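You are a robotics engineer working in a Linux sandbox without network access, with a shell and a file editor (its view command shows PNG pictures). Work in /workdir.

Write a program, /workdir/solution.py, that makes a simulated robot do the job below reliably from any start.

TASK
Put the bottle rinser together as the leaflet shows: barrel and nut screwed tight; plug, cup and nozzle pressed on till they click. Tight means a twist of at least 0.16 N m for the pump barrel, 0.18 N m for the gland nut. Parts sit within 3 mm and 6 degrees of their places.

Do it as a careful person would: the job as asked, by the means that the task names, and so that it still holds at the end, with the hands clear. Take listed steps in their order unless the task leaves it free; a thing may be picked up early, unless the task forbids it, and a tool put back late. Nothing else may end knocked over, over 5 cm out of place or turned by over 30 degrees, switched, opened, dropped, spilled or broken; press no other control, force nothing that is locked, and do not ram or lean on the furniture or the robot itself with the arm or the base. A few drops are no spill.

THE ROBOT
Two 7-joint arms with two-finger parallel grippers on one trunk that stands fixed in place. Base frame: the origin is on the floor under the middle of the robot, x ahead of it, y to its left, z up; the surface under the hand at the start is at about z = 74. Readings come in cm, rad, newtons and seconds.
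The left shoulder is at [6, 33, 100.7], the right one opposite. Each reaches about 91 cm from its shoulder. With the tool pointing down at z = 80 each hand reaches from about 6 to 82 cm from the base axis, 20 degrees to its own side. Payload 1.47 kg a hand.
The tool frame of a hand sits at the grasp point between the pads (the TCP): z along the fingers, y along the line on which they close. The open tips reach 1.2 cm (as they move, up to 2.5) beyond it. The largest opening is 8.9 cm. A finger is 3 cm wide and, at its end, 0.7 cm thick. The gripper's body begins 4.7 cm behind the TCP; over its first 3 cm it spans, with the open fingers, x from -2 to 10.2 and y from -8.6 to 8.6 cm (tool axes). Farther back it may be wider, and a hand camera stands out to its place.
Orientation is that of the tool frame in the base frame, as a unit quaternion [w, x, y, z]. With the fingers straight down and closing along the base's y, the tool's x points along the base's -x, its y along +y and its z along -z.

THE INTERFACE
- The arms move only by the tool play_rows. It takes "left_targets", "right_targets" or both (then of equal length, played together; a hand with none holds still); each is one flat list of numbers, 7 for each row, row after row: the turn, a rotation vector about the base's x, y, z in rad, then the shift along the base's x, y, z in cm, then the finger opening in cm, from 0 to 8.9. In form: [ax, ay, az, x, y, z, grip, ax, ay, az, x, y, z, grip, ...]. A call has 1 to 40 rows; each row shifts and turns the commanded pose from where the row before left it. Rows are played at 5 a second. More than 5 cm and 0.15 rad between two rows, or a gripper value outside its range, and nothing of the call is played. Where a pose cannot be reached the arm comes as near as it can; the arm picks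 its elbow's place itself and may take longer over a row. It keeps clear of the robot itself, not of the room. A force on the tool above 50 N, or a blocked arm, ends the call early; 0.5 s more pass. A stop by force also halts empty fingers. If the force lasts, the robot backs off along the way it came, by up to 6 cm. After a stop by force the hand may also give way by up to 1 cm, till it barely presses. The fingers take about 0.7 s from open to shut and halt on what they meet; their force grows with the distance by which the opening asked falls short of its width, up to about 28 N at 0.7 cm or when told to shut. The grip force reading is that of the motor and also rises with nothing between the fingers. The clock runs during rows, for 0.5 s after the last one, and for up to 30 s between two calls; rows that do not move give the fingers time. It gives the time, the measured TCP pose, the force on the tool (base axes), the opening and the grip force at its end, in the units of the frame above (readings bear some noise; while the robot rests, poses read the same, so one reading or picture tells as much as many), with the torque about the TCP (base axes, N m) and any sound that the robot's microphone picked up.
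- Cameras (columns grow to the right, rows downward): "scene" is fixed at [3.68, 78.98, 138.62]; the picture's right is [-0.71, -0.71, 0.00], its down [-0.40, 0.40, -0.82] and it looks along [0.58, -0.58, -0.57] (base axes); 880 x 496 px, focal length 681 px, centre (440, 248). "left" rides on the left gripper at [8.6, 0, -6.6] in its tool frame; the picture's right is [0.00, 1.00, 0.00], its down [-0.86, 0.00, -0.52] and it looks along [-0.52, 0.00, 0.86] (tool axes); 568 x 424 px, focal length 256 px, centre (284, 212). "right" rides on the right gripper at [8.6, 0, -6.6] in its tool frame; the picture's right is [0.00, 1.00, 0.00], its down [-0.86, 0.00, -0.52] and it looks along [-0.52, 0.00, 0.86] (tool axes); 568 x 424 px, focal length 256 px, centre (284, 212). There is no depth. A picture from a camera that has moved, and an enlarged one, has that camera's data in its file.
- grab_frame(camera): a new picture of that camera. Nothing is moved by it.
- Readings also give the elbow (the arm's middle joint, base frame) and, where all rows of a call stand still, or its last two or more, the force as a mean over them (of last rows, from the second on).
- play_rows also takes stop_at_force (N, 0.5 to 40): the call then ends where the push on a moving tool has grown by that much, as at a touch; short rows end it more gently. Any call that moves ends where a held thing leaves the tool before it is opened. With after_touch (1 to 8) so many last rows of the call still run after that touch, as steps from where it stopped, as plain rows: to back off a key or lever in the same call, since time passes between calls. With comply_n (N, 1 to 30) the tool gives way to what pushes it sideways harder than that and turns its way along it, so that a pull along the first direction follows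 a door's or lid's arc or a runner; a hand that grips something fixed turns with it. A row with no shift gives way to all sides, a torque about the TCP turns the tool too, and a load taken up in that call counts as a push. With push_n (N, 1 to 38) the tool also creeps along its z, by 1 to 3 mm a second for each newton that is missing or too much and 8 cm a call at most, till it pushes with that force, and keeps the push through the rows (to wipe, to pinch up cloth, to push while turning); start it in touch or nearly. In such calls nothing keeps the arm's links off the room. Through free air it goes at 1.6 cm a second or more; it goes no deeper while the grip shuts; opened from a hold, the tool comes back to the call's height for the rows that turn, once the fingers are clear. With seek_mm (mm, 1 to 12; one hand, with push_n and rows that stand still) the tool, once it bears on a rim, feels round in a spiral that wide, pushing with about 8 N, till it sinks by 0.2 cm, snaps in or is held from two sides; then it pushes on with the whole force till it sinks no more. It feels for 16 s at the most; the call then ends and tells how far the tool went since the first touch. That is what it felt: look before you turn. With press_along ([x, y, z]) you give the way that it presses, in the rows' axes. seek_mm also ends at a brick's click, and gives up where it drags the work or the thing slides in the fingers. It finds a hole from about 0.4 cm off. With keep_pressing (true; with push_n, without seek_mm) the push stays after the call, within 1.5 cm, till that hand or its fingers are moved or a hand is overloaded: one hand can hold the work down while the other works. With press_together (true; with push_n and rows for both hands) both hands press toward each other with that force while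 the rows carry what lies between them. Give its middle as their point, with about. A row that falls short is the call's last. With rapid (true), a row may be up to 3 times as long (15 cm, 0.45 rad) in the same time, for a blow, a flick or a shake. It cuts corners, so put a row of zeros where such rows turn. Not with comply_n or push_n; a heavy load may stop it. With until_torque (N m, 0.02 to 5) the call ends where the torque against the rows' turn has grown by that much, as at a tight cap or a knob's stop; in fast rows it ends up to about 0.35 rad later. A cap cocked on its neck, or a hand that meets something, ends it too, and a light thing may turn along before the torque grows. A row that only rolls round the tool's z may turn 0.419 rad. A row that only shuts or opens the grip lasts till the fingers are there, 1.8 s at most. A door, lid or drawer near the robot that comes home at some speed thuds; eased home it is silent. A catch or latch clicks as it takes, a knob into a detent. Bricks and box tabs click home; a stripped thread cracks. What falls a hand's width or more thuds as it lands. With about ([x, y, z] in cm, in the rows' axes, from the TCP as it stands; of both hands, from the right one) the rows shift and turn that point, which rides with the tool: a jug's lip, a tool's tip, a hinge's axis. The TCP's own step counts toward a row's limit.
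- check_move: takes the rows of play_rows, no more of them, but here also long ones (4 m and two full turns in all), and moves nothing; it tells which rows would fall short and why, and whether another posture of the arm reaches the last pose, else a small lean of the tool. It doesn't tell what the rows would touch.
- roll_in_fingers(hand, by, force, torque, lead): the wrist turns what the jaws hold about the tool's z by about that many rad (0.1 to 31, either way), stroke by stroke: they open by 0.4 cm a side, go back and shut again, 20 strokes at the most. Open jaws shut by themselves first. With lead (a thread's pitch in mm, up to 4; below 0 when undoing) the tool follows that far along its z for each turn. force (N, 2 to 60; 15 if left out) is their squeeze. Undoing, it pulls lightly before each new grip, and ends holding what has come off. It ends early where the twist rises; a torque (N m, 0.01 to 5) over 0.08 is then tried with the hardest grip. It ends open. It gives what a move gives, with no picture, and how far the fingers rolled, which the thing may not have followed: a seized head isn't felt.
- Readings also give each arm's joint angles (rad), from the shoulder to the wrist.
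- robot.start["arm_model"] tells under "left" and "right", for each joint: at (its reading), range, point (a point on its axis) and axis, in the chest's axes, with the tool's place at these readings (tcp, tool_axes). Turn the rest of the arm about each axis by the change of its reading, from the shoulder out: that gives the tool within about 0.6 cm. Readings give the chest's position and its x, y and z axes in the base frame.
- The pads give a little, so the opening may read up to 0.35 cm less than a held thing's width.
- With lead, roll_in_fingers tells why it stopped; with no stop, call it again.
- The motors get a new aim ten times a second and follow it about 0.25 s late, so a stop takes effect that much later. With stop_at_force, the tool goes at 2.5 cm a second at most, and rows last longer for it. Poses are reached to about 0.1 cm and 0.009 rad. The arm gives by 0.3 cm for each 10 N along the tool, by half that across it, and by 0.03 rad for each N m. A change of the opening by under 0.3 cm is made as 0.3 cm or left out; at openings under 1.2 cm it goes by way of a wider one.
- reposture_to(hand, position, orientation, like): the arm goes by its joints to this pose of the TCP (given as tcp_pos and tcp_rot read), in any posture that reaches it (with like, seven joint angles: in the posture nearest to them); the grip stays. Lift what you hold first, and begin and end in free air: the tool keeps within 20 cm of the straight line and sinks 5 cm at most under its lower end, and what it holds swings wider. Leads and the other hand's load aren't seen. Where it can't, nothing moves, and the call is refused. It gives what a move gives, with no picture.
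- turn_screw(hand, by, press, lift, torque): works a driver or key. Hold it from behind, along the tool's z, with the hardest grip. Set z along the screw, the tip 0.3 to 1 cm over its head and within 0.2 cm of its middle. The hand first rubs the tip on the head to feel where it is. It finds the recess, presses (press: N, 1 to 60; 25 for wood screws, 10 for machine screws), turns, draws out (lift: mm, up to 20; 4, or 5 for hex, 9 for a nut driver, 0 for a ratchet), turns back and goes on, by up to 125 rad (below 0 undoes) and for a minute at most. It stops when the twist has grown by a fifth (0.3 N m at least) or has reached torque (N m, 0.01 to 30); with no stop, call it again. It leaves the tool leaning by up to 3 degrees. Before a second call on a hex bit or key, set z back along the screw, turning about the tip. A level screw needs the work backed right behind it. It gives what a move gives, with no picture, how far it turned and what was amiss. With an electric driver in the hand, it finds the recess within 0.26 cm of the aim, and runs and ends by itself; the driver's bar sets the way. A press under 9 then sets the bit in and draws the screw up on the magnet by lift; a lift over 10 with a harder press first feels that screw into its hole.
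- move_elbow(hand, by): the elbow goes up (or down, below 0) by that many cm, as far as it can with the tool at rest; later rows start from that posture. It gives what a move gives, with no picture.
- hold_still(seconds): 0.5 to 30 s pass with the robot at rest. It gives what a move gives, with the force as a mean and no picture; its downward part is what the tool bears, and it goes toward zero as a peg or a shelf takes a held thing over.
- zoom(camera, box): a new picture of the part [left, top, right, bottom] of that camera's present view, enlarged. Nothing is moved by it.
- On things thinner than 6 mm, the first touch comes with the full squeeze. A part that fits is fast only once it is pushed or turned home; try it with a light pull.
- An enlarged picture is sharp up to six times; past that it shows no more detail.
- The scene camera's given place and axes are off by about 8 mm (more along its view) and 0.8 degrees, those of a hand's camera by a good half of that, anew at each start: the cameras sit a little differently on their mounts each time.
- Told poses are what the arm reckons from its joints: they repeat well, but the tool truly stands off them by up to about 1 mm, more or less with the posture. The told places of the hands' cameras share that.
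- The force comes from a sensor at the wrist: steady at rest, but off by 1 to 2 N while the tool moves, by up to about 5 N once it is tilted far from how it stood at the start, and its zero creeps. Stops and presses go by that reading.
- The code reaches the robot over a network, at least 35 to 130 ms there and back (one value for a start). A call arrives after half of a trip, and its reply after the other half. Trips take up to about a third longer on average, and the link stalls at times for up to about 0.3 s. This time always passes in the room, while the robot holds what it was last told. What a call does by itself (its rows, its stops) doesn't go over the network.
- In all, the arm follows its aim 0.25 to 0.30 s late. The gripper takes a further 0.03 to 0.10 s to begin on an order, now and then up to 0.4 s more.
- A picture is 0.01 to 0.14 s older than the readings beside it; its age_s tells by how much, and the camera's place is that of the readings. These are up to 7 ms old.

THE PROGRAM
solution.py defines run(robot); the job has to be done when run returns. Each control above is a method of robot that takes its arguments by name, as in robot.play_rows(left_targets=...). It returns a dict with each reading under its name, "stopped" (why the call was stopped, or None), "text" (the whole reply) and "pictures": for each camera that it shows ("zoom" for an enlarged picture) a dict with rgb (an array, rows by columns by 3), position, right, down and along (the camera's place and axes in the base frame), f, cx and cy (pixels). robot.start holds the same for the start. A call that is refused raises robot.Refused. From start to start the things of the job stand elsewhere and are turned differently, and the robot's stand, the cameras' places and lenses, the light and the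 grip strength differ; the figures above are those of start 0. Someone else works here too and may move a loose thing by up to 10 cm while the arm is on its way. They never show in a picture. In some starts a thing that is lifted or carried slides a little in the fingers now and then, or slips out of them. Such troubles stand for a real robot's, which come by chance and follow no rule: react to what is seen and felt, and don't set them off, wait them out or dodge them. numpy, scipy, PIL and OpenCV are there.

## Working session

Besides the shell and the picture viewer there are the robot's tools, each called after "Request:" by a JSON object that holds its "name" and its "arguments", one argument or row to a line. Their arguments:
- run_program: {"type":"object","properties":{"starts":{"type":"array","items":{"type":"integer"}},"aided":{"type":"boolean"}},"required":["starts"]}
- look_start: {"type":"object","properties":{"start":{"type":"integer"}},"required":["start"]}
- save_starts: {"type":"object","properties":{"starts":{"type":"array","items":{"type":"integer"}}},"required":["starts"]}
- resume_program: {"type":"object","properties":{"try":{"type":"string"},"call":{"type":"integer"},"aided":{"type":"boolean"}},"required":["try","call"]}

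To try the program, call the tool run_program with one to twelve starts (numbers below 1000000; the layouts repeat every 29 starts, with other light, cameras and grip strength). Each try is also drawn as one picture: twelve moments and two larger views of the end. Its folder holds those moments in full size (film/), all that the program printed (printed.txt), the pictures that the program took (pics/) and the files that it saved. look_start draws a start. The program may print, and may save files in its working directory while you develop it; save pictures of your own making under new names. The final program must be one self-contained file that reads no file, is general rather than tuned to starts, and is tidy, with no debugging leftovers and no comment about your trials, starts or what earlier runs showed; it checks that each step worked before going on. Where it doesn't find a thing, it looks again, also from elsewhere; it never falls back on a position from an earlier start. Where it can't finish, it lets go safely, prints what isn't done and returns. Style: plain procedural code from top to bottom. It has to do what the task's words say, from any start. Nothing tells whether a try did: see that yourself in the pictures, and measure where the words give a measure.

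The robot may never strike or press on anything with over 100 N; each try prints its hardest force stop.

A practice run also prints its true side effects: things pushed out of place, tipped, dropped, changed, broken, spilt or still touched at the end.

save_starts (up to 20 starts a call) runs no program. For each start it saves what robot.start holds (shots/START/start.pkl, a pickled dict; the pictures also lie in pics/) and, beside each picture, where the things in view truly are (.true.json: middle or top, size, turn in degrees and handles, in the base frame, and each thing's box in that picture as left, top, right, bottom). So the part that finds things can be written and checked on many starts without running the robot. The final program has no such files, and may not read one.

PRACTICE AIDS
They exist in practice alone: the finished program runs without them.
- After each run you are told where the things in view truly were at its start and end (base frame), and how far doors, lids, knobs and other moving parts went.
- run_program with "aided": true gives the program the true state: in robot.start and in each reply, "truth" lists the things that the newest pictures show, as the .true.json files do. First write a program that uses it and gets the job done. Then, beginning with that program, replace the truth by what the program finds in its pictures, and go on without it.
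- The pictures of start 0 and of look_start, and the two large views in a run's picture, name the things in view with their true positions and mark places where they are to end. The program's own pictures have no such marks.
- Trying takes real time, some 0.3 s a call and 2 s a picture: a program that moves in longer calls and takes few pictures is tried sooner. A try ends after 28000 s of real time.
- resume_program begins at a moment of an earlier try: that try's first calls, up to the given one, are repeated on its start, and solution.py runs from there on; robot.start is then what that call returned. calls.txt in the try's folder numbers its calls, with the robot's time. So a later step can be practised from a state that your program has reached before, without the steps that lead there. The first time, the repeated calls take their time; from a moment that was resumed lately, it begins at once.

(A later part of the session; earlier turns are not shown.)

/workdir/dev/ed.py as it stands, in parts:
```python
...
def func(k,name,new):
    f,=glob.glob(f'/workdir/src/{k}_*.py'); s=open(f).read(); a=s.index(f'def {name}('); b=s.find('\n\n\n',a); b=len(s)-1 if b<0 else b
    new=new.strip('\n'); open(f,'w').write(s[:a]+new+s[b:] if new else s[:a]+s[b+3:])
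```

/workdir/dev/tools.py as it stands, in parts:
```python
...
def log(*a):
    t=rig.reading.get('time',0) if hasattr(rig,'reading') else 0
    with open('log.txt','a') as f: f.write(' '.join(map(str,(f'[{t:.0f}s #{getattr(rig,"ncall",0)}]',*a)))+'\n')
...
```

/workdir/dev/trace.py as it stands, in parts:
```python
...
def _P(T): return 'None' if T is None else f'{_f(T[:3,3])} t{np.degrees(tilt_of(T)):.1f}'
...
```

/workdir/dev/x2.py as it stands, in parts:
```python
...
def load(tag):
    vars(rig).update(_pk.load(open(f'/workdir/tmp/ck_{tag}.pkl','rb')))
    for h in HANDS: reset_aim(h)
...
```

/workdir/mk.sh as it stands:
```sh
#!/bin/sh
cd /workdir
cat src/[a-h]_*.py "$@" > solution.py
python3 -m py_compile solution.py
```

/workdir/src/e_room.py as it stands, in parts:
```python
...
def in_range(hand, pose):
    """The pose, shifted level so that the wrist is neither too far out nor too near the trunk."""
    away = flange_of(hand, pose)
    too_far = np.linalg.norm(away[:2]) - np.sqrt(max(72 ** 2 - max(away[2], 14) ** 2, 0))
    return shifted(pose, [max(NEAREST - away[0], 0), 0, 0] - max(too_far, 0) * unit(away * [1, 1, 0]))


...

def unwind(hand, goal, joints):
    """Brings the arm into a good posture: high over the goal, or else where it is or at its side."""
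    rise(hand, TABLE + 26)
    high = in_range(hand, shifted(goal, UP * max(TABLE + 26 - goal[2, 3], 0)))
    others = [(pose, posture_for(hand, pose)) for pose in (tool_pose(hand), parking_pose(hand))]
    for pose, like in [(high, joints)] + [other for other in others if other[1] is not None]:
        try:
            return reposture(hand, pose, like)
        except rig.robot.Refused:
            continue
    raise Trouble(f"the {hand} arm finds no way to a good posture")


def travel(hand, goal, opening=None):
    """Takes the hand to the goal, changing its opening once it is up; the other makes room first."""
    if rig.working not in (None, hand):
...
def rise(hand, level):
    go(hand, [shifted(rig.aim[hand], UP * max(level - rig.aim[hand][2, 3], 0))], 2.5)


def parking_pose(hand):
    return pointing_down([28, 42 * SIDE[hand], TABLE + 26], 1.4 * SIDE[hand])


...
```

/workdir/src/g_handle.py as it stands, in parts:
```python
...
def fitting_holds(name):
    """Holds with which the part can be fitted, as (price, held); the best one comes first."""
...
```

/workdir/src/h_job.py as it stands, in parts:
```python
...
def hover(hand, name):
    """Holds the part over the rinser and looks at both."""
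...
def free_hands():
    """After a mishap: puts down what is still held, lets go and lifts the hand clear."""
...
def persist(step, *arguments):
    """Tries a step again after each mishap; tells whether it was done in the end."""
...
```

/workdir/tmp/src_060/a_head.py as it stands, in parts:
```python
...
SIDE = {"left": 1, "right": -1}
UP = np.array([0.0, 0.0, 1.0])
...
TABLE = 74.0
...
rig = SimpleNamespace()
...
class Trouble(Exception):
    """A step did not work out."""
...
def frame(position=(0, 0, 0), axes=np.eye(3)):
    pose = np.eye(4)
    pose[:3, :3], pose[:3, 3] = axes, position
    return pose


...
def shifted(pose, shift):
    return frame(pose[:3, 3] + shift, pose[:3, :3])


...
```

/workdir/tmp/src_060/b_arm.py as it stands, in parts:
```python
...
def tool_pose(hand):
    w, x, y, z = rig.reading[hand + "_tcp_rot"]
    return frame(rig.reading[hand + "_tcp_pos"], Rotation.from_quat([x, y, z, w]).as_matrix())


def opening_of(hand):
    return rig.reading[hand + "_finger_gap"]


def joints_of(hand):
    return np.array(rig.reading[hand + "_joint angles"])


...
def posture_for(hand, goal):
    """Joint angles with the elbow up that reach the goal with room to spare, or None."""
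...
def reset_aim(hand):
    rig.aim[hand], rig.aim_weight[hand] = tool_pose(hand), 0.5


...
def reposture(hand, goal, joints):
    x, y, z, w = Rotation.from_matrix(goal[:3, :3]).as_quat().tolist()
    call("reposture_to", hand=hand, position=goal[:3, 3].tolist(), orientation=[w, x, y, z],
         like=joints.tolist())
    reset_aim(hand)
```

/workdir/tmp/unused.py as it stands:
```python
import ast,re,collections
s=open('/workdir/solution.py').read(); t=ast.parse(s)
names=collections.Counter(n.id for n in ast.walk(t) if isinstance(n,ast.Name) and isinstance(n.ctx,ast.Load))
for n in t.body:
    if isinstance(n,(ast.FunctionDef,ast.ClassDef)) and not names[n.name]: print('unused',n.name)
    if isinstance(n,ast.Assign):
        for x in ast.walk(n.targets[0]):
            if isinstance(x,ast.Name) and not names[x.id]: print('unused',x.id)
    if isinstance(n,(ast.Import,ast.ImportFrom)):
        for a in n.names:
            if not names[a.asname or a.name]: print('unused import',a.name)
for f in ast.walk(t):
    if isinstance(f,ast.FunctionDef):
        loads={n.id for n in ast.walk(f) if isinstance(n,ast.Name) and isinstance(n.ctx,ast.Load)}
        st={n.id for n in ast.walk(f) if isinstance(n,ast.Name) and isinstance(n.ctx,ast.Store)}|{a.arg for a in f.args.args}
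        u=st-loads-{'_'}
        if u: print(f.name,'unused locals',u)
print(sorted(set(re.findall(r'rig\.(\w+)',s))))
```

```bash
cd /workdir && cat src/g_handle.py; cat runs/065*/log.txt; cat dev/ed.py
```

```text
# ---------------------------------------------------------------- taking and putting down

# Width between the pads, height of the gripped point, its depth behind the finger tips, and
# the tool's pitches against the part with which it can be fitted.
GRIPS = {"bowl": (2.18, 2.4, 0.8, (0, 0.2)), "strainer": (5.39, 1.6, 0.8, (0, 0.25, -0.25)),
         "plug": (1.8, 1.55, 0.55, (0,)), "seal": (0.66, 0.25, 0.15, (0.6, 0.75)),
         "barrel": (3.42, 4.7, 1.5, (0,)), "ball": (1.4, 0.7, 0.45, (0,)),
         "spring": (2.15, 3.75, 0.75, (0,)), "plunger": (0.89, 7.8, 1.6, (0, 0.25, -0.25, 0.45)),
         "bush": (1.81, 1.75, 0.45, (0,)), "nut": (4.2, 1.2, 0.4, (0,)),
         "grid": (5.5, 1.75, 0.33, (-0.65,)), "cup": (5.4, 3.1, 0.5, (0, 0.2)),
         "nozzle": (1.7, 1.1, 0.6, (0,))}
# Heights at which a part may be gripped just to turn it over or to bring it nearer.
SPARE_LEVELS = {"strainer": (1.2, 2.0), "plug": (1.5, 2.05), "seal": (), "barrel": (3.75, 5.0),
                "ball": (0.7,), "spring": (2.25, 3.3), "plunger": (5.8,), "bush": (1.6, 1.95),
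                "nut": (0.8, 1.3), "grid": (1.75,), "cup": (3.05,), "nozzle": (0.9, 1.55), "bowl": ()}
SQUEEZED_TO = {"spring": 1.8}
MOST_LEAN = 1.02


def hold_of(name, pitch, level, aside, depth):
    """The part's pose in the tool frame when the pads take it across its axis."""
    axes = pointing_down((0, 0, 0), 0, pitch)[:3, :3].T
    return frame([aside, 0, tip_reach(GRIPS[name][0]) - depth], axes) @ frame(-level * UP)


def pitch_of(held):
    return np.arctan2(held[0, 2], -held[2, 2])


def wall_hold(pitch, side, depth):
    """The seal stays round only if it is held by its wall; a finger's corner fits into its hole."""
    corner = frame([-1.5, 0, tip_reach(GRIPS["seal"][0])], pointing_down((0, 0, 0), 0, pitch)[:3, :3].T)
    return corner @ frame([-depth / np.tan(2 * pitch), 1.46 * side, depth - height_of("seal")])


def fitting_holds(name):
    """Holds with which the part can be fitted, as (price, held); the best one comes first."""
    _, level, depth, pitches = GRIPS[name]
    if name == "seal":
        return [(0, wall_hold(pitch, side, level + depth)) for pitch in pitches for side in (-1, 1)]
    asides = {"grid": (0.9,), "plug": (0,), "ball": (0, 0.6, -0.6, 1, -1)}.get(name, (0, 0.6, -0.6))
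    return [(abs(pitch) + abs(aside) + 5 * higher, hold_of(name, pitch, level, aside, depth - higher))
            for pitch in pitches for aside in asides for higher in (0, 0.1)]


def spare_holds(name, pitches):
    return [(0.3 * index + 0.4 * abs(aside) + 0.5 * (0.9 - depth), hold_of(name, pitch, level, aside, depth))
            for index, level in enumerate(SPARE_LEVELS[name]) for pitch in pitches
            for aside in (0, -0.65, 0.65, -1.05, 1.05) for depth in (0.9, 0.5, 0.22)]


def openings_for(name):
    """The fingers' opening on their way to the part, and on it."""
    width = GRIPS[name][0]
    return width + (1.0 if name == "seal" else 1.2), SQUEEZED_TO.get(name, width)


def dip_of(name, pose, tool):
    """How far the finger tips or the camera reach below the level that the part lies on."""
    shut = openings_for(name)[1]
    corners = [(x, y * (shut / 2 + 0.7), tip_reach(shut)) for x in (-1.5, 1.5) for y in (-1, 1)]
    return max(lowest_of(name, pose) - carry(tool, corners + [(11.5, 0, -5)])[:, 2].min(), 0)


def stays_up(name, pose, tool):
    return dip_of(name, pose, tool) < 0.05


def grasps_of(name, pose, holds):
    """Yields the ways to take a part with one of these holds as (hand, held, tool), best first."""
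    level = turn(UP * np.arctan2(pose[1, 2], pose[0, 2])) @ turn([0, tilt_of(pose), 0])
    spun = [frame(pose[:3, 3], level @ turn(UP * spin)) for spin in YAWS]
    points, options = np.r_[obstacles(name), points_of(name, pose)], []
    for price, held in holds:
        for tool in np.array(spun) @ inverse(held):
            lean, roll = np.arccos(np.clip(-tool[2, 2], -1, 1)), abs(tool[2, 1])
            if lean < MOST_LEAN and roll < 0.55 and stays_up(name, pose, tool):
                options += [(price + 0.4 * lean + roll + effort(hand, tool), hand, held, tool)
                            for hand in HANDS if within_reach(hand, tool)]
    return cheapest_first(options, lambda hand, _, tool: tightness(hand, tool, openings_for(name), points))


def room_round(spots, name):
    """How far the part would be from the boards and the other parts at these spots, up to 6 cm."""
    rims = [carry(pose, line_edges(rim_of(board))[0]) for board, pose in rig.boards.items()]
    points = np.concatenate(rims + [obstacles(name)[::3]])
    gaps = np.linalg.norm(spots[:, None, :2] - points[:, :2], axis=2).min(axis=1)
    return np.minimum(gaps - size_of(name), 6)


def free_spots(name, hand):
    """Two places on the bare table in front of the hand, well away from everything."""
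    spots = np.array([(x, y * SIDE[hand], TABLE) for x in (34, 37, 40, 43) for y in range(2, 32, 2)])
    room = room_round(spots, name)
    score = room - 0.05 * np.abs(spots[:, :2] - [40, 20 * SIDE[hand]]).sum(axis=1)
    return [spots[index] for index in np.argsort(-score)[:4:3] if room[index] > 1]


def places_for(name, hand, held, lean):
    """Yields tool poses of this lean that put the held part on a free spot, best first."""
    points, options = obstacles(name), []
    level = pointing_down((0, 0, 0), 0, lean)
    dip = dip_of(name, level @ held, level)
    if abs(lean) > MOST_LEAN or dip > 0.7:
        return iter(())
    for index, spot in enumerate(free_spots(name, hand)):
        for yaw in YAWS:
            tool = pointing_down((0, 0, 0), yaw, lean)
            below = [*middle_of(name, tool @ held)[:2], lowest_of(name, tool @ held) - dip]
            tool = shifted(tool, spot - below)
            options.append((0.5 * index + effort(hand, tool), tool))
    found = cheapest_first(options, lambda tool: tightness(hand, tool, openings_for(name), points))
    return (tool for tool, in found)


def plan_standing(name, pose):
    """A grasp of the part and a pose that then stands it on a free spot, or None."""
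    pitches = (0, 0.25, -0.25, 0.45, -0.45, 0.62, -0.62, 0.8, -0.8, 0.96, -0.96)
    holds = [(price + 0.3 * abs(pitch_of(held)), held) for price, held in spare_holds(name, pitches)
             if stays_up(name, np.eye(4), inverse(held))]
    for hand, held, tool in islice(grasps_of(name, pose, fitting_holds(name) + holds), 12):
        for place in places_for(name, hand, held, pitch_of(held)):
            return hand, held, tool, place
    return None


def laying_leans(name, held, tilt):
    """The tool's leans at which it can set the part down with this tilt."""
    leans = [(pitch_of(held) + sign * tilt + np.pi) % (2 * np.pi) - np.pi for sign in (-1, 1)]
    tools = {lean: pointing_down((0, 0, 0), 0, lean) for lean in leans if abs(lean) < MOST_LEAN}
    return [lean for lean, tool in tools.items() if stays_up(name, tool @ held, tool)]


def plan_laying(name, pose):
    """A grasp of the part and a pose that lays it down so that it can be stood up next.

    A part that stands on its head is at least tilted so far that it settles on its side.
    """
    tilt = tilt_of(pose)
    pitches = [sign * tilt + lean for sign in (-1, 1) for lean in (0, 0.3, -0.3, 0.6, -0.6, 0.95, -0.95)]
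    for lying in [tilt] if 0.8 < tilt < 1.9 else (np.pi / 2, 1.9, 2.2):
        holds = [hold for hold in spare_holds(name, pitches) if laying_leans(name, hold[1], lying)]
        for hand, held, tool in islice(grasps_of(name, pose, holds), 30):
            for lean in laying_leans(name, held, lying):
                for place in islice(places_for(name, hand, held, lean), 0, 24, 3):
                    if tilt > 1.9 or plan_standing(name, place @ held):
                        return hand, held, tool, place
    return None


def held_pose(hand):
    return tool_pose(hand) @ rig.held[hand][1]


def is_gripped(hand, name):
    """Whether the fingers stand as far apart as they do on this part; the cup gives a little."""
    expected = GRIPS[name][0] - (0.35 if name == "cup" else 0.1)
    return abs(opening_of(hand) - expected) < (0.2 if name == "spring" else 0.4)


def refit_held(hand):
    """Refits the pose of the part between the pads to a new picture; tells whether it is seen.

    One picture says little about distance, so unless the part has slid or swung round, it is
    moved only across the line of sight.
    """
    name, held = rig.held[hand]
    view = close_up(hand, name, shifted(held_pose(hand), -0.3 * UP), 1)
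    pose, gripped = view.tool @ held, carry(view.tool, [0, 0, tip_reach(GRIPS[name][0]) - 0.4])
    sight, across = unit(gripped - view.camera[:3, 3]), view.tool[:3, 1]
    basis = frame(gripped, np.c_[np.cross(across, sight), across, sight])

    def refitted(start, swing=1e-4):
        slack = (0.1, 0.05, 0.3 if name == "seal" else 1e-4, 1e-4, swing, 1e-4)
        return start if name == "spring" else fit(name, start, [view], (0.1, 0.05, 0.03), slack, basis)

    options = [(0, refitted(pose))]
    if name == "seal":
        options += [(0, refitted(shifted(pose, 0.15 * k * basis[:3, 0]))) for k in (-3, -2, -1, 1, 2)]
    for slide in np.arange(-0.55, GRIPS[name][2] + 0.9, 0.17) if name != "seal" else ():
        slid = fit(name, shifted(pose, -slide * UP), [view], (0.1, 0.05, 0.03), SLIDING)
        if abs(slid[2, 3] - pose[2, 3]) > 0.15:
            options.append((0.04, refitted(slid)))
    for swing in (0, 0.15, -0.15) if name not in ("spring", "seal") else ():
        swung = refitted(basis @ frame(axes=turn([0, swing, 0])) @ inverse(basis) @ pose, 0.1)
        angle = np.linalg.norm(difference(swung, pose)[:3])
        if angle > 0.02:
            options.append((0.06 + 0.4 * angle, swung))
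    score, pose = max(((agreement(name, option, view) - doubt, option) for doubt, option in options),
                      key=lambda option: option[0])
    if score > 0.25:
        rig.held[hand] = name, inverse(view.tool) @ pose
    return score > 0.25 or name == "spring"


def is_held(hand):
    """Whether the part is between the pads as it should be."""
    name = rig.held[hand][0]
    return is_gripped(hand, name) and (name in ("bowl", "ball", "cup") or refit_held(hand))


def see_held(hand):
    if not is_held(hand):
        raise Trouble(f"the {rig.held[hand][0]} is not held as it should be")


def take(name, hand, held, tool, views):
    """Grips a loose part and lifts it a little."""
    pose, (wide, shut) = rig.loose[name], openings_for(name)
    top = points_of(name, pose)[:, 2].max() if name != "bowl" else TABLE + 6
    back = approach_of(tool) * np.clip(top + 2 - carry(tool, hand_points(round(shut, 1)))[:, 2].min(), 2, 7)
    travel(hand, shifted(tool, back), min(wide + 2, OPEN))
    rest(hand)
    if name not in ("spring", "ball"):
        view, others = close_up(hand, name, pose), things(name)
        again = fit(name, pose, views + [view], (0.12, 0.06), SETTLED if tilt_of(pose) < 0.02 else FREE,
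                    others=others)
        if agreement(name, again, view, others) < 0.35:
            across = (0.15, 0.15) + (1e-4,) * 4
            again = fit(name, again, [view], (0.2, 0.1, 0.05), across, view.camera, others)
        if agreement(name, again, view, others) > 0.19:
            tool, pose = again @ inverse(pose) @ tool, again
        elif rig.mishaps % 4 < 3:
            raise Trouble(f"the {name} is no longer where it was")
    rig.grip[hand] = wide
    go(hand, [shifted(tool, back)] * 3)
    move(hand, tool, 1.0, stop_at_force=6)
    rest(hand)
    if np.linalg.norm((tool_pose(hand) - tool)[:3, 3]) > 0.45:
        raise Trouble(f"the fingers met something on their way to the {name}")
    truly = inverse(tool_pose(hand)) @ pose
    set_grip(hand, SQUEEZED_TO.get(name, 0))
    if not is_gripped(hand, name):
        raise Trouble(f"the fingers did not close on the {name}")
    rig.held[hand] = name, shifted(truly, (held - truly)[:3] @ [0, 0, GRIPS[name][1], 1] * [0, 1, 0])
    del rig.loose[name]
    go(hand, [shifted(rig.aim[hand], 2.5 * approach_of(tool))], 0.7)
    rest(hand)
    see_held(hand)


def release(hand, opening, lift):
    """Lets the part go, first only loosely so that the pads still guide it, and draws back."""
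    name = rig.held[hand][0]
    rig.held[hand] = None
    if name != "seal":
        set_grip(hand, max(GRIPS[name][0], opening_of(hand)) + 0.4)
    set_grip(hand, max(opening, opening_of(hand) + 0.4))
    go(hand, [shifted(rig.aim[hand], lift * approach_of(rig.aim[hand]))], 1.5)


def lower(hand, goal, beyond):
    """Goes down to the goal and a little beyond it, till the tool touches something."""
    if not move(hand, shifted(goal, 0.7 * UP), 0.5, stop_at_force=3)["stopped"]:
        move(hand, shifted(goal, -beyond * UP), 0.2, stop_at_force=2.5)
    rest(hand)


def put_down(hand, place):
    """Sets the held part on the table from about this pose of the tool."""
    name = rig.held[hand][0]
    travel(hand, shifted(place, 2.5 * UP))
    rest(hand)
    beyond = 0.3 if is_held(hand) else 1.2
    held = rig.held[hand][1]
    if tilt_of(place @ held) < 0.3:
        place = upright_over(held, (place @ held)[:3, 3], place)
    lower(hand, shifted(place, UP * (TABLE - lowest_of(name, place @ held))), beyond)
    rig.loose[name] = shifted(held_pose(hand), UP * (TABLE - lowest_of(name, held_pose(hand))))
    release(hand, openings_for(name)[0] + (0.6 if name != "seal" else 0), 3)


def upright_over(held, target, like):
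    """The tool pose nearest to the given one that holds the part upright with its foot there."""
    tool = frame(axes=tipped((like @ held)[:3, 2]).T @ like[:3, :3])
    return shifted(tool, target - (tool @ held)[:3, 3])


def shift_seal(pose):
    """Takes the seal round its outside, too lightly to squash it, and sets it down a little aside."""
    points, middle = obstacles("seal"), middle_of("seal", pose)
    start = np.array([*middle[:2], lowest_of("seal", pose)])
    spots = start + 4.5 * CIRCLE
    floors = floor_under(spots[:, None] + np.r_[2.2 * CIRCLE, CIRCLE])
    room = np.linalg.norm(spots[:, None, :2] - points[:, :2], axis=2).min(axis=1, initial=6)
    best = np.argmax(room - 5 * np.ptp(floors, axis=1) - abs(floors.max(axis=1) - start[2]))
    end = np.array([*spots[best, :2], floors[best].max()])
    tools = [pointing_down(start + UP * (tip_reach(3.5) + 0.05), yaw) for yaw in YAWS]
    options = [(effort(hand, tool), hand, tool) for hand in HANDS for tool in tools]
    for hand, tool in cheapest_first(options, lambda hand, tool: tightness(hand, tool, (4.6, 3.5), points)):
        travel(hand, shifted(tool, 2.5 * UP), 4.6)
        lower(hand, tool, 0)
        set_grip(hand, 3.42)
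        over = shifted(tool, UP * (max(end[2] - start[2], 0) + 1.1))
        play(hand, rows_through(hand, [over, shifted(over, (end - start) * [1, 1, 0])], 0.8))
        lower(hand, shifted(rig.aim[hand], UP * (end[2] - start[2] + tool[2, 3] - rig.aim[hand][2, 3])), -0.1)
        set_grip(hand, 4.6)
        rig.loose["seal"] = frame([*rig.aim[hand][:2, 3], end[2]])
        rise(hand, rig.aim[hand][2, 3] + 3)
        return True
    return False


def lift_out(name, pose):
    """Takes a part that lies hemmed in by its two ends, and lays it on a free spot."""
    length, points = height_of(name), obstacles(name)
    openings, azimuth = (min(length + 1, OPEN), length), np.arctan2(pose[1, 2], pose[0, 2])
    middle = [*middle_of(name, pose)[:2], lowest_of(name, pose) + 0.3 + tip_reach(length)]
    tools = [pointing_down(middle, azimuth + side * np.pi / 2) @ frame([aside, 0, 0])
             for side in (-1, 1) for aside in (0, 0.6, -0.6, 1.1, -1.1)]
    options = [(effort(hand, tool) + np.linalg.norm(tool[:3, 3] - middle), hand, tool)
               for hand in HANDS for tool in tools if abs(pose[2, 2]) < 0.6 and length < OPEN]
    for hand, tool in cheapest_first(options, lambda hand, tool: tightness(hand, tool, openings, points)):
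        for place in places_for(name, hand, inverse(tool) @ pose, 0):
            travel(hand, shifted(tool, 7 * UP), openings[0])
            lower(hand, tool, 0)
            set_grip(hand, length - 0.5)
            rig.held[hand] = name, inverse(tool) @ rig.loose.pop(name)
            put_down(hand, place)
            return True
    return False


def move_part(name, views):
    """Gets a loose part to a better place or pose; tells whether the fingers could get at it."""
    pose = rig.loose[name]
    if name == "seal":
        return shift_seal(pose)
    plan = plan_standing(name, pose) or plan_laying(name, pose)
    if plan is None:
        return lift_out(name, pose)
    take(name, *plan[:3], views)
    put_down(plan[0], plan[3])
    return True


def make_room(name):
    """Moves the nearest neighbour of a hemmed-in part away; tells whether one could be moved."""
    middle = middle_of(name, rig.loose[name])
    gaps = {other: np.linalg.norm(points_of(other, rig.loose[other]) - middle, axis=1).min()
            for other in neighbours_of(name, rig.loose[name])}
    return any(move_part(other, seek(other)) for other in sorted(gaps, key=gaps.get))


def fetch(name):
    """Gets the part into a hand, ready to be fitted; stands it up or frees it first if it has to."""
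    if rig.mishaps in (2, 4, 7) and name in rig.loose:
        doubt(name)
    for _ in range(6):
        views = seek(name)
        for hand, held, tool in grasps_of(name, rig.loose[name], fitting_holds(name)):
            take(name, hand, held, tool, views)
            return hand
        if not (move_part(name, views) or make_room(name)):
            raise Trouble(f"the fingers can't get at the {name}")
    raise Trouble(f"the {name} won't come to lie as it should")
[398s #223] low like refused [ 0.513 -0.241 -0.005  2.798  1.554  0.511 -2.206]
[398s #224] same refused [ 0.413 -0.665  0.003  2.732  0.882  0.762 -1.466]
[398s #225] up8 refused [ 0.36  -0.729  0.006  2.563  0.748  0.957 -1.287]
[398s #226] down refused [ 0.653 -0.33   0.     2.278 -0.     1.194 -0.666]
[402s #227]        reposture_to left {} [45.98 18.01 100.04] 
[402s #227] out ok [ 0.045 -0.332  0.01   2.447  0.904  0.977 -1.77 ]
[402s #228]    back refused
[404s #229]        reposture_to left {} [35.93 10.04 100.05] 
[404s #230]    back refused
[404s #230]    not back [ 0.414 -0.665  0.002  2.731  0.881  0.764 -1.464]
[406s #231]        reposture_to left {} [46.04 18.05 100.11] 
[406s #231] outdown ok [ 0.353 -0.161  0.002  2.117  0.003  1.187 -0.963]
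[410s #232]        reposture_to left {} [35.96 10.07 100.11] 
[410s #233] park refused [-0.388 -0.866  0.     2.631 -0.     1.377 -2.13 ]
[410s #234] parkturn refused [ 0.653 -0.331  0.     2.278 -0.     1.194 -1.089]
[410s #234] front no posture
[414s #235]        reposture_to left {} [48.00 24.97 104.02] 
[414s #235] front2 ok [ 0.18  -0.173  0.009  2.016  0.     1.3   -1.133]
[414s #236]    back refused
[416s #237]        reposture_to left {} [35.94 10.08 100.09] 
[420s #238]        reposture_to left {} [35.98 10.03 100.01] 
[425s #239]        reposture_to left {} [35.96 10.07 94.06] 
[425s #239] lower ok [ 0.475 -0.55  -0.01   2.812  1.08   0.609 -1.686]
[425s #240]    back refused
[426s #241]        reposture_to left {} [35.97 10.04 100.06] 
[426s #242]    back refused
[426s #242]    not back [ 0.4   -0.665  0.017  2.73   0.888  0.766 -1.471]
import glob
def sub(k,a,b,n=1):
    f,=glob.glob(f'/workdir/src/{k}_*.py'); s=open(f).read(); assert a in s,(f,a); open(f,'w').write(s.replace(a,b) if n==0 else s.replace(a,b,n))
def func(k,name,new):
    f,=glob.glob(f'/workdir/src/{k}_*.py'); s=open(f).read(); a=s.index(f'def {name}('); b=s.find('\n\n\n',a); b=len(s)-1 if b<0 else b
    new=new.strip('\n'); open(f,'w').write(s[:a]+new+s[b:] if new else s[:a]+s[b+3:])
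```

```bash
cd /workdir && python3 - <<'EOF'
import sys; sys.path.insert(0,'dev')
from ed import *
func('e','unwind','''
def unwind(hand, goal, joints):
    """Brings the arm into a good posture: high over the goal, or else at any free place it gets to."""
    rise(hand, TABLE + 26)
    high, now = in_range(hand, shifted(goal, UP * max(TABLE + 26 - goal[2, 3], 0))), tool_pose(hand)
    aside = [frame([x, y * SIDE[hand], TABLE + 26], pose[:3, :3])
             for x, y in ((46, 18), (48, 26), (42, 34)) for pose in (now, goal)]
    others = [(pose, posture_for(hand, pose)) for pose in (now, *aside, parking_pose(hand))]
    for pose, like in [(high, joints)] + [other for other in others if other[1] is not None]:
        try:
            return reposture(hand, pose, like)
        except rig.robot.Refused:
            continue
    raise Trouble(f"the {hand} arm finds no way to a good posture")
''')
EOF
cat > tmp/res.py <<'EOF'
def run(robot):
    vars(rig).update(_pk.load(__import__('gzip').open('/workdir/runs/061_start128/ck_seal.pkl'))); rig.robot=robot
    rig.reading=dict(robot.start); h='left'; reset_aim(h); rig.grip[h]=0; rig.working=h; rig.mishaps=0
    rig.held[h]=('seal',shifted(fitting_holds('seal')[2][1],[0.10,-0.01,-0.13])); rig.loose.pop('seal',None)
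    log('start',joints_of(h),tool_pose(h)[:3,3],opening_of(h))
    try:
        hover(h,'seal'); log('hovered',joints_of(h))
    except (Trouble,robot.Refused) as e: log('trouble',e)
    free_hands(); log('freed',rig.held,_P(rig.loose.get('seal')))
    log(persist(lay_in_seal,'seal'))
EOF
./mk.sh dev/tools.py dev/trace.py tmp/res.py; tail -5 runs/060_start128/calls.txt; sed -n 255,263p runs/060_start128/calls.txt | cut -c1-250
```

```text
485 690.4 s zoom
486 692.3 s hold_still
487 693.1 s play_rows
488 693.9 s play_rows
489 699.7 s play_rows
255 389.6 s play_rows
256 390.7 s hold_still
257 390.7 s zoom
258 392.1 s play_rows
259 395.5 s play_rows
260 397.5 s play_rows
261 399.1 s hold_still
262 400.2 s play_rows
263 401.0 s play_rows
```

Request:
{"name": "resume_program", "arguments": {
  "try": "060_start128",
  "call": 260
}}

```text
start 128: the program ran to its end; ended at 488 s after 69 calls; force stops 0; side effects: none; picture: runs/066_start128/film.png
truly, at the start (base frame, cm): rinser bowl middle [56.5, 17.7, 77.0], turned 179.0 degrees; strainer ring middle [48.5, 52.7, 75.8], turned 53.0 degrees; seal ring middle [55.3, 32.5, 75.2], turned -59.0 degrees; valve ball middle [59.4, -10.7, 75.7], turned 130.0 degrees; spring middle [47.0, -11.0, 75.0], turned -85.0 degrees; plunger middle [73.5, -9.0, 79.7], turned 90.0 degrees; guide bush middle [65.6, -6.1, 76.1], turned -17.0 degrees; drip grid middle [68.0, 48.9, 76.2], turned -95.0 degrees; drain plug middle [54.6, -5.1, 76.2], turned -60.0 degrees; pump barrel middle [72.7, -4.3, 78.7], turned -53.0 degrees; gland nut middle [61.2, -19.4, 75.8], turned -123.0 degrees; bottle cup middle [78.5, -18.2, 75.8], turned -44.0 degrees; spray nozzle middle [51.3, -16.7, 76.3], turned 86.0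 degrees; grid board middle [64.0, 41.5, 74.8], turned -90.0 degrees; pump board middle [63.5, -9.0, 75.2], turned -90.0 degrees
truly, at the end (base frame, cm): rinser bowl middle [34.7, 9.1, 77.0], turned 178.0 degrees; strainer ring middle [34.8, 9.1, 76.0], turned 18.0 degrees; seal ring middle [34.8, 9.2, 75.6], turned -61.0 degrees; valve ball middle [59.4, -10.7, 75.7], turned 130.0 degrees; spring middle [47.0, -11.0, 75.0], turned -85.0 degrees; plunger middle [73.5, -9.0, 79.7], turned 90.0 degrees; guide bush middle [65.6, -6.1, 76.1], turned -17.0 degrees; drip grid middle [68.0, 48.9, 76.2], turned -95.0 degrees; drain plug middle [29.8, 11.3, 76.0], turned -49.0 degrees; pump barrel middle [72.7, -4.3, 78.7], turned -53.0 degrees; gland nut middle [61.2, -19.4, 75.8], turned -123.0 degrees; bottle cup middle [78.5, -18.2, 75.8], turned -44.0 degrees; spray nozzle middle [51.3, -16.7, 76.3], turned 86.0 degrees; muslin middle [35.0, -53.3, 75.9], its own corners [[25.5, -57.3, 74.1], [29.8, -50.0, 74.1], [40.3, -50.8, 74.1], [34.4, -60.4, 74.2]], 23% lying open; pump board middle [63.5, -9.0, 75.2], turned -90.0 degrees; blue glass cloth middle [52.6, -55.7, 76.0], its own corners [[52.3, -56.0, 74.1], [57.0, -44.0, 75.8], [57.8, -48.5, 77.1], [42.7, -61.3, 74.1]], 22% lying open
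```

```bash
cd /workdir && cat runs/066*/log.txt
```

```text
[398s #222] start [-1.758  1.082  2.176  2.77  -0.56   0.595 -0.422] [ 35.99  10.05 100.04] 0.65
[409s #227]        reposture_to left {} [45.98 18.01 100.02] 
[414s #231]     held seal gap 0.65 26.9 moved [-0.30 0.00 -0.32] -0.0deg agree [0.24 0.25 0.23 0.25 0.19 0.24]
[414s #232]     hover seal bowl moved [-0.13 -0.02] 0.81
[414s #232] hovered [ 0.342 -0.33   0.25   2.868  1.63   0.538 -2.166]
[423s #238]     held seal gap 0.65 26.9 moved [0.00 0.00 0.00] 0.0deg agree [0.16 0.19 0.14 0.14 0.15 0.13]
[426s #240]        play_rows left {'stop_at_force': 2.5} [38.57 26.15 76.93] stopped in row 5 (left hand): touch; the commanded pose now lies on the row's line, as far along as the tool got
[429s #243]   put down seal [40.02 25.99 74.01] t0.2 low 74.00
[432s #245] freed {'left': None, 'right': None} [40.02 25.99 74.01] t0.2
[432s #245] == lay_in_seal seal cpu 1
[446s #257]   look seal [37.05 25.63 74.06] t0.1 scores [0.85]
[446s #257]   take seal left pitch 0.60 lean 34 roll -0 clear 0.33 [-1.43 1.46 2.64]
[454s #259]       posture left [-0.7 -0.5 1.3 2.9 -0.3 0.4 1.8] planned [0.5 -0.2 -0.0 2.8 -1.1 0.7 2.4] off [0.00 0.00 0.00 -0.09 -0.01 0.00]
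[462s #268]     held seal gap 0.59 27.2 moved [-0.03 0.02 0.01] 0.0deg agree [0.78 0.15 0.19 0.58 0.45 0.16]
[468s #273]     held seal gap 0.59 27.2 moved [-0.01 0.00 0.01] 0.0deg agree [0.74 0.17 0.20 0.50 0.37 0.28]
[468s #274]     hover seal bowl moved [0.01 -0.01] 0.78
[476s #280]   enter seal [0. 0.] True [-0.04 -0.03 3.20] t0.3 F [0.6 0.1 0.9]
[488s #291]   inspect seal [0.05 0.09 1.47] t0.3 [0.73 0.67] true 
[488s #291] True
```

```bash
cd /workdir && ./mk.sh && python3 tmp/unused.py; awk 'length>110' solution.py | wc -l; wc -l solution.py; python3 -m pyflakes solution.py 2>&1 | head; cp solution.py tmp/cand_067.py; rm -rf tmp/src_067; cp -r src tmp/src_067; diff tmp/cand_060.py solution.py
```

```text
unused run
['aim', 'aim_weight', 'arms', 'boards', 'bowl', 'chance', 'chest', 'clicked', 'clicks', 'drain', 'fitted', 'focal', 'grip', 'ground', 'guesses', 'held', 'leaflet', 'loose', 'mishaps', 'mount', 'picture_size', 'reading', 'robot', 'surveys', 'working']
0
2278 solution.py
python3.13: No module named pyflakes
782a783,791
> def fit_anywhere(name, planes, axes):
>     """As fit_outline, for a part that lies on the table or on what is in the bowl."""
>     fits = [fit_outline(name, planes, axes)]
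>     if "bowl" in rig.fitted:
>         middles, quality = fit_outline(name, planes, axes, max(floor_under(rig.bowl[:3, 3]), TABLE + 2.2))
>         fits.append((middles, quality * (np.linalg.norm(middles[:, :2] - rig.bowl[:2, 3], axis=1) < 8)))
>     return max(fits, key=lambda found: found[1].max())
> 
> 
808,809c817,818
<             if fit_outline(name, planes, axes[::12])[1].max() > 0.1:
<                 middles, quality = fit_outline(name, planes, axes)
---
>             if fit_anywhere(name, planes, axes[::12])[1].max() > 0.1:
>                 middles, quality = fit_anywhere(name, planes, axes)
851c860
<     middles, quality = fit_outline(name, planes, axes)
---
>     middles, quality = fit_anywhere(name, planes, axes)
1013a1023,1037
> def unwind(hand, goal, joints):
>     """Brings the arm into a good posture: high over the goal, or else at any free place it gets to."""
>     rise(hand, TABLE + 26)
>     high, now = in_range(hand, shifted(goal, UP * max(TABLE + 26 - goal[2, 3], 0))), tool_pose(hand)
>     aside = [frame([x, y * SIDE[hand], TABLE + 26], pose[:3, :3])
>              for x, y in ((46, 18), (48, 26), (42, 34)) for pose in (now, goal)]
>     others = [(pose, posture_for(hand, pose)) for pose in (now, *aside, parking_pose(hand))]
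>     for pose, like in [(high, joints)] + [other for other in others if other[1] is not None]:
>         try:
>             return reposture(hand, pose, like)
>         except rig.robot.Refused:
>             continue
>     raise Trouble(f"the {hand} arm finds no way to a good posture")
> 
> 
1029,1031c1053
<         rise(hand, TABLE + 26)
<         high = shifted(way[-1], UP * max(TABLE + 26 - way[-1][2, 3], 0))
<         reposture(hand, in_range(hand, high), joints)
---
>         unwind(hand, way[-1], joints)
1416,1417c1438,1439
< def stays_up(name, pose, tool):
<     """Whether the finger tips and the camera stay above the level that the part lies on."""
---
> def dip_of(name, pose, tool):
>     """How far the finger tips or the camera reach below the level that the part lies on."""
1420c1442,1446
<     return carry(tool, corners + [(11.5, 0, -5)])[:, 2].min() > lowest_of(name, pose) - 0.05
---
>     return max(lowest_of(name, pose) - carry(tool, corners + [(11.5, 0, -5)])[:, 2].min(), 0)
> 
> 
> def stays_up(name, pose, tool):
>     return dip_of(name, pose, tool) < 0.05
1457c1483,1484
<     if abs(lean) > MOST_LEAN or not stays_up(name, level @ held, level):
---
>     dip = dip_of(name, level @ held, level)
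>     if abs(lean) > MOST_LEAN or dip > 0.7:
1462c1489
<             below = [*middle_of(name, tool @ held)[:2], lowest_of(name, tool @ held)]
---
>             below = [*middle_of(name, tool @ held)[:2], lowest_of(name, tool @ held) - dip]
2190a2218,2237
> def is_carrying(hand):
>     return rig.held[hand] and opening_of(hand) > rig.grip[hand] + 0.2
> 
> 
> def set_aside(hand):
>     """Puts the held part on a free spot; if none is reached, lowers it where it is."""
>     name, held = rig.held[hand]
>     now = np.arctan2(rig.aim[hand][2, 0], -rig.aim[hand][2, 2])
>     places = chain(*(places_for(name, hand, held, lean) for lean in (pitch_of(held), now)))
>     for place in islice(places, 0, 5, 4):
>         try:
>             put_down(hand, place)
>         except (Trouble, rig.robot.Refused):
>             rest(hand, 1)
>             reset_aim(hand)
>         if not is_carrying(hand):
>             return
>     lower(hand, shifted(rig.aim[hand], UP * (TABLE - lowest_of(name, held_pose(hand)))), 0)
> 
> 
2198,2206c2245,2246
<     if rig.held[hand] and opening_of(hand) > rig.grip[hand] + 0.2:
<         name, held = rig.held[hand]
<         now = np.arctan2(rig.aim[hand][2, 0], -rig.aim[hand][2, 2])
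<         for place in chain(*(places_for(name, hand, held, lean) for lean in (pitch_of(held), now))):
<             try:
<                 put_down(hand, place)
<             except (Trouble, rig.robot.Refused):
<                 reset_aim(hand)
<             break
---
>     if is_carrying(hand):
>         set_aside(hand)
```

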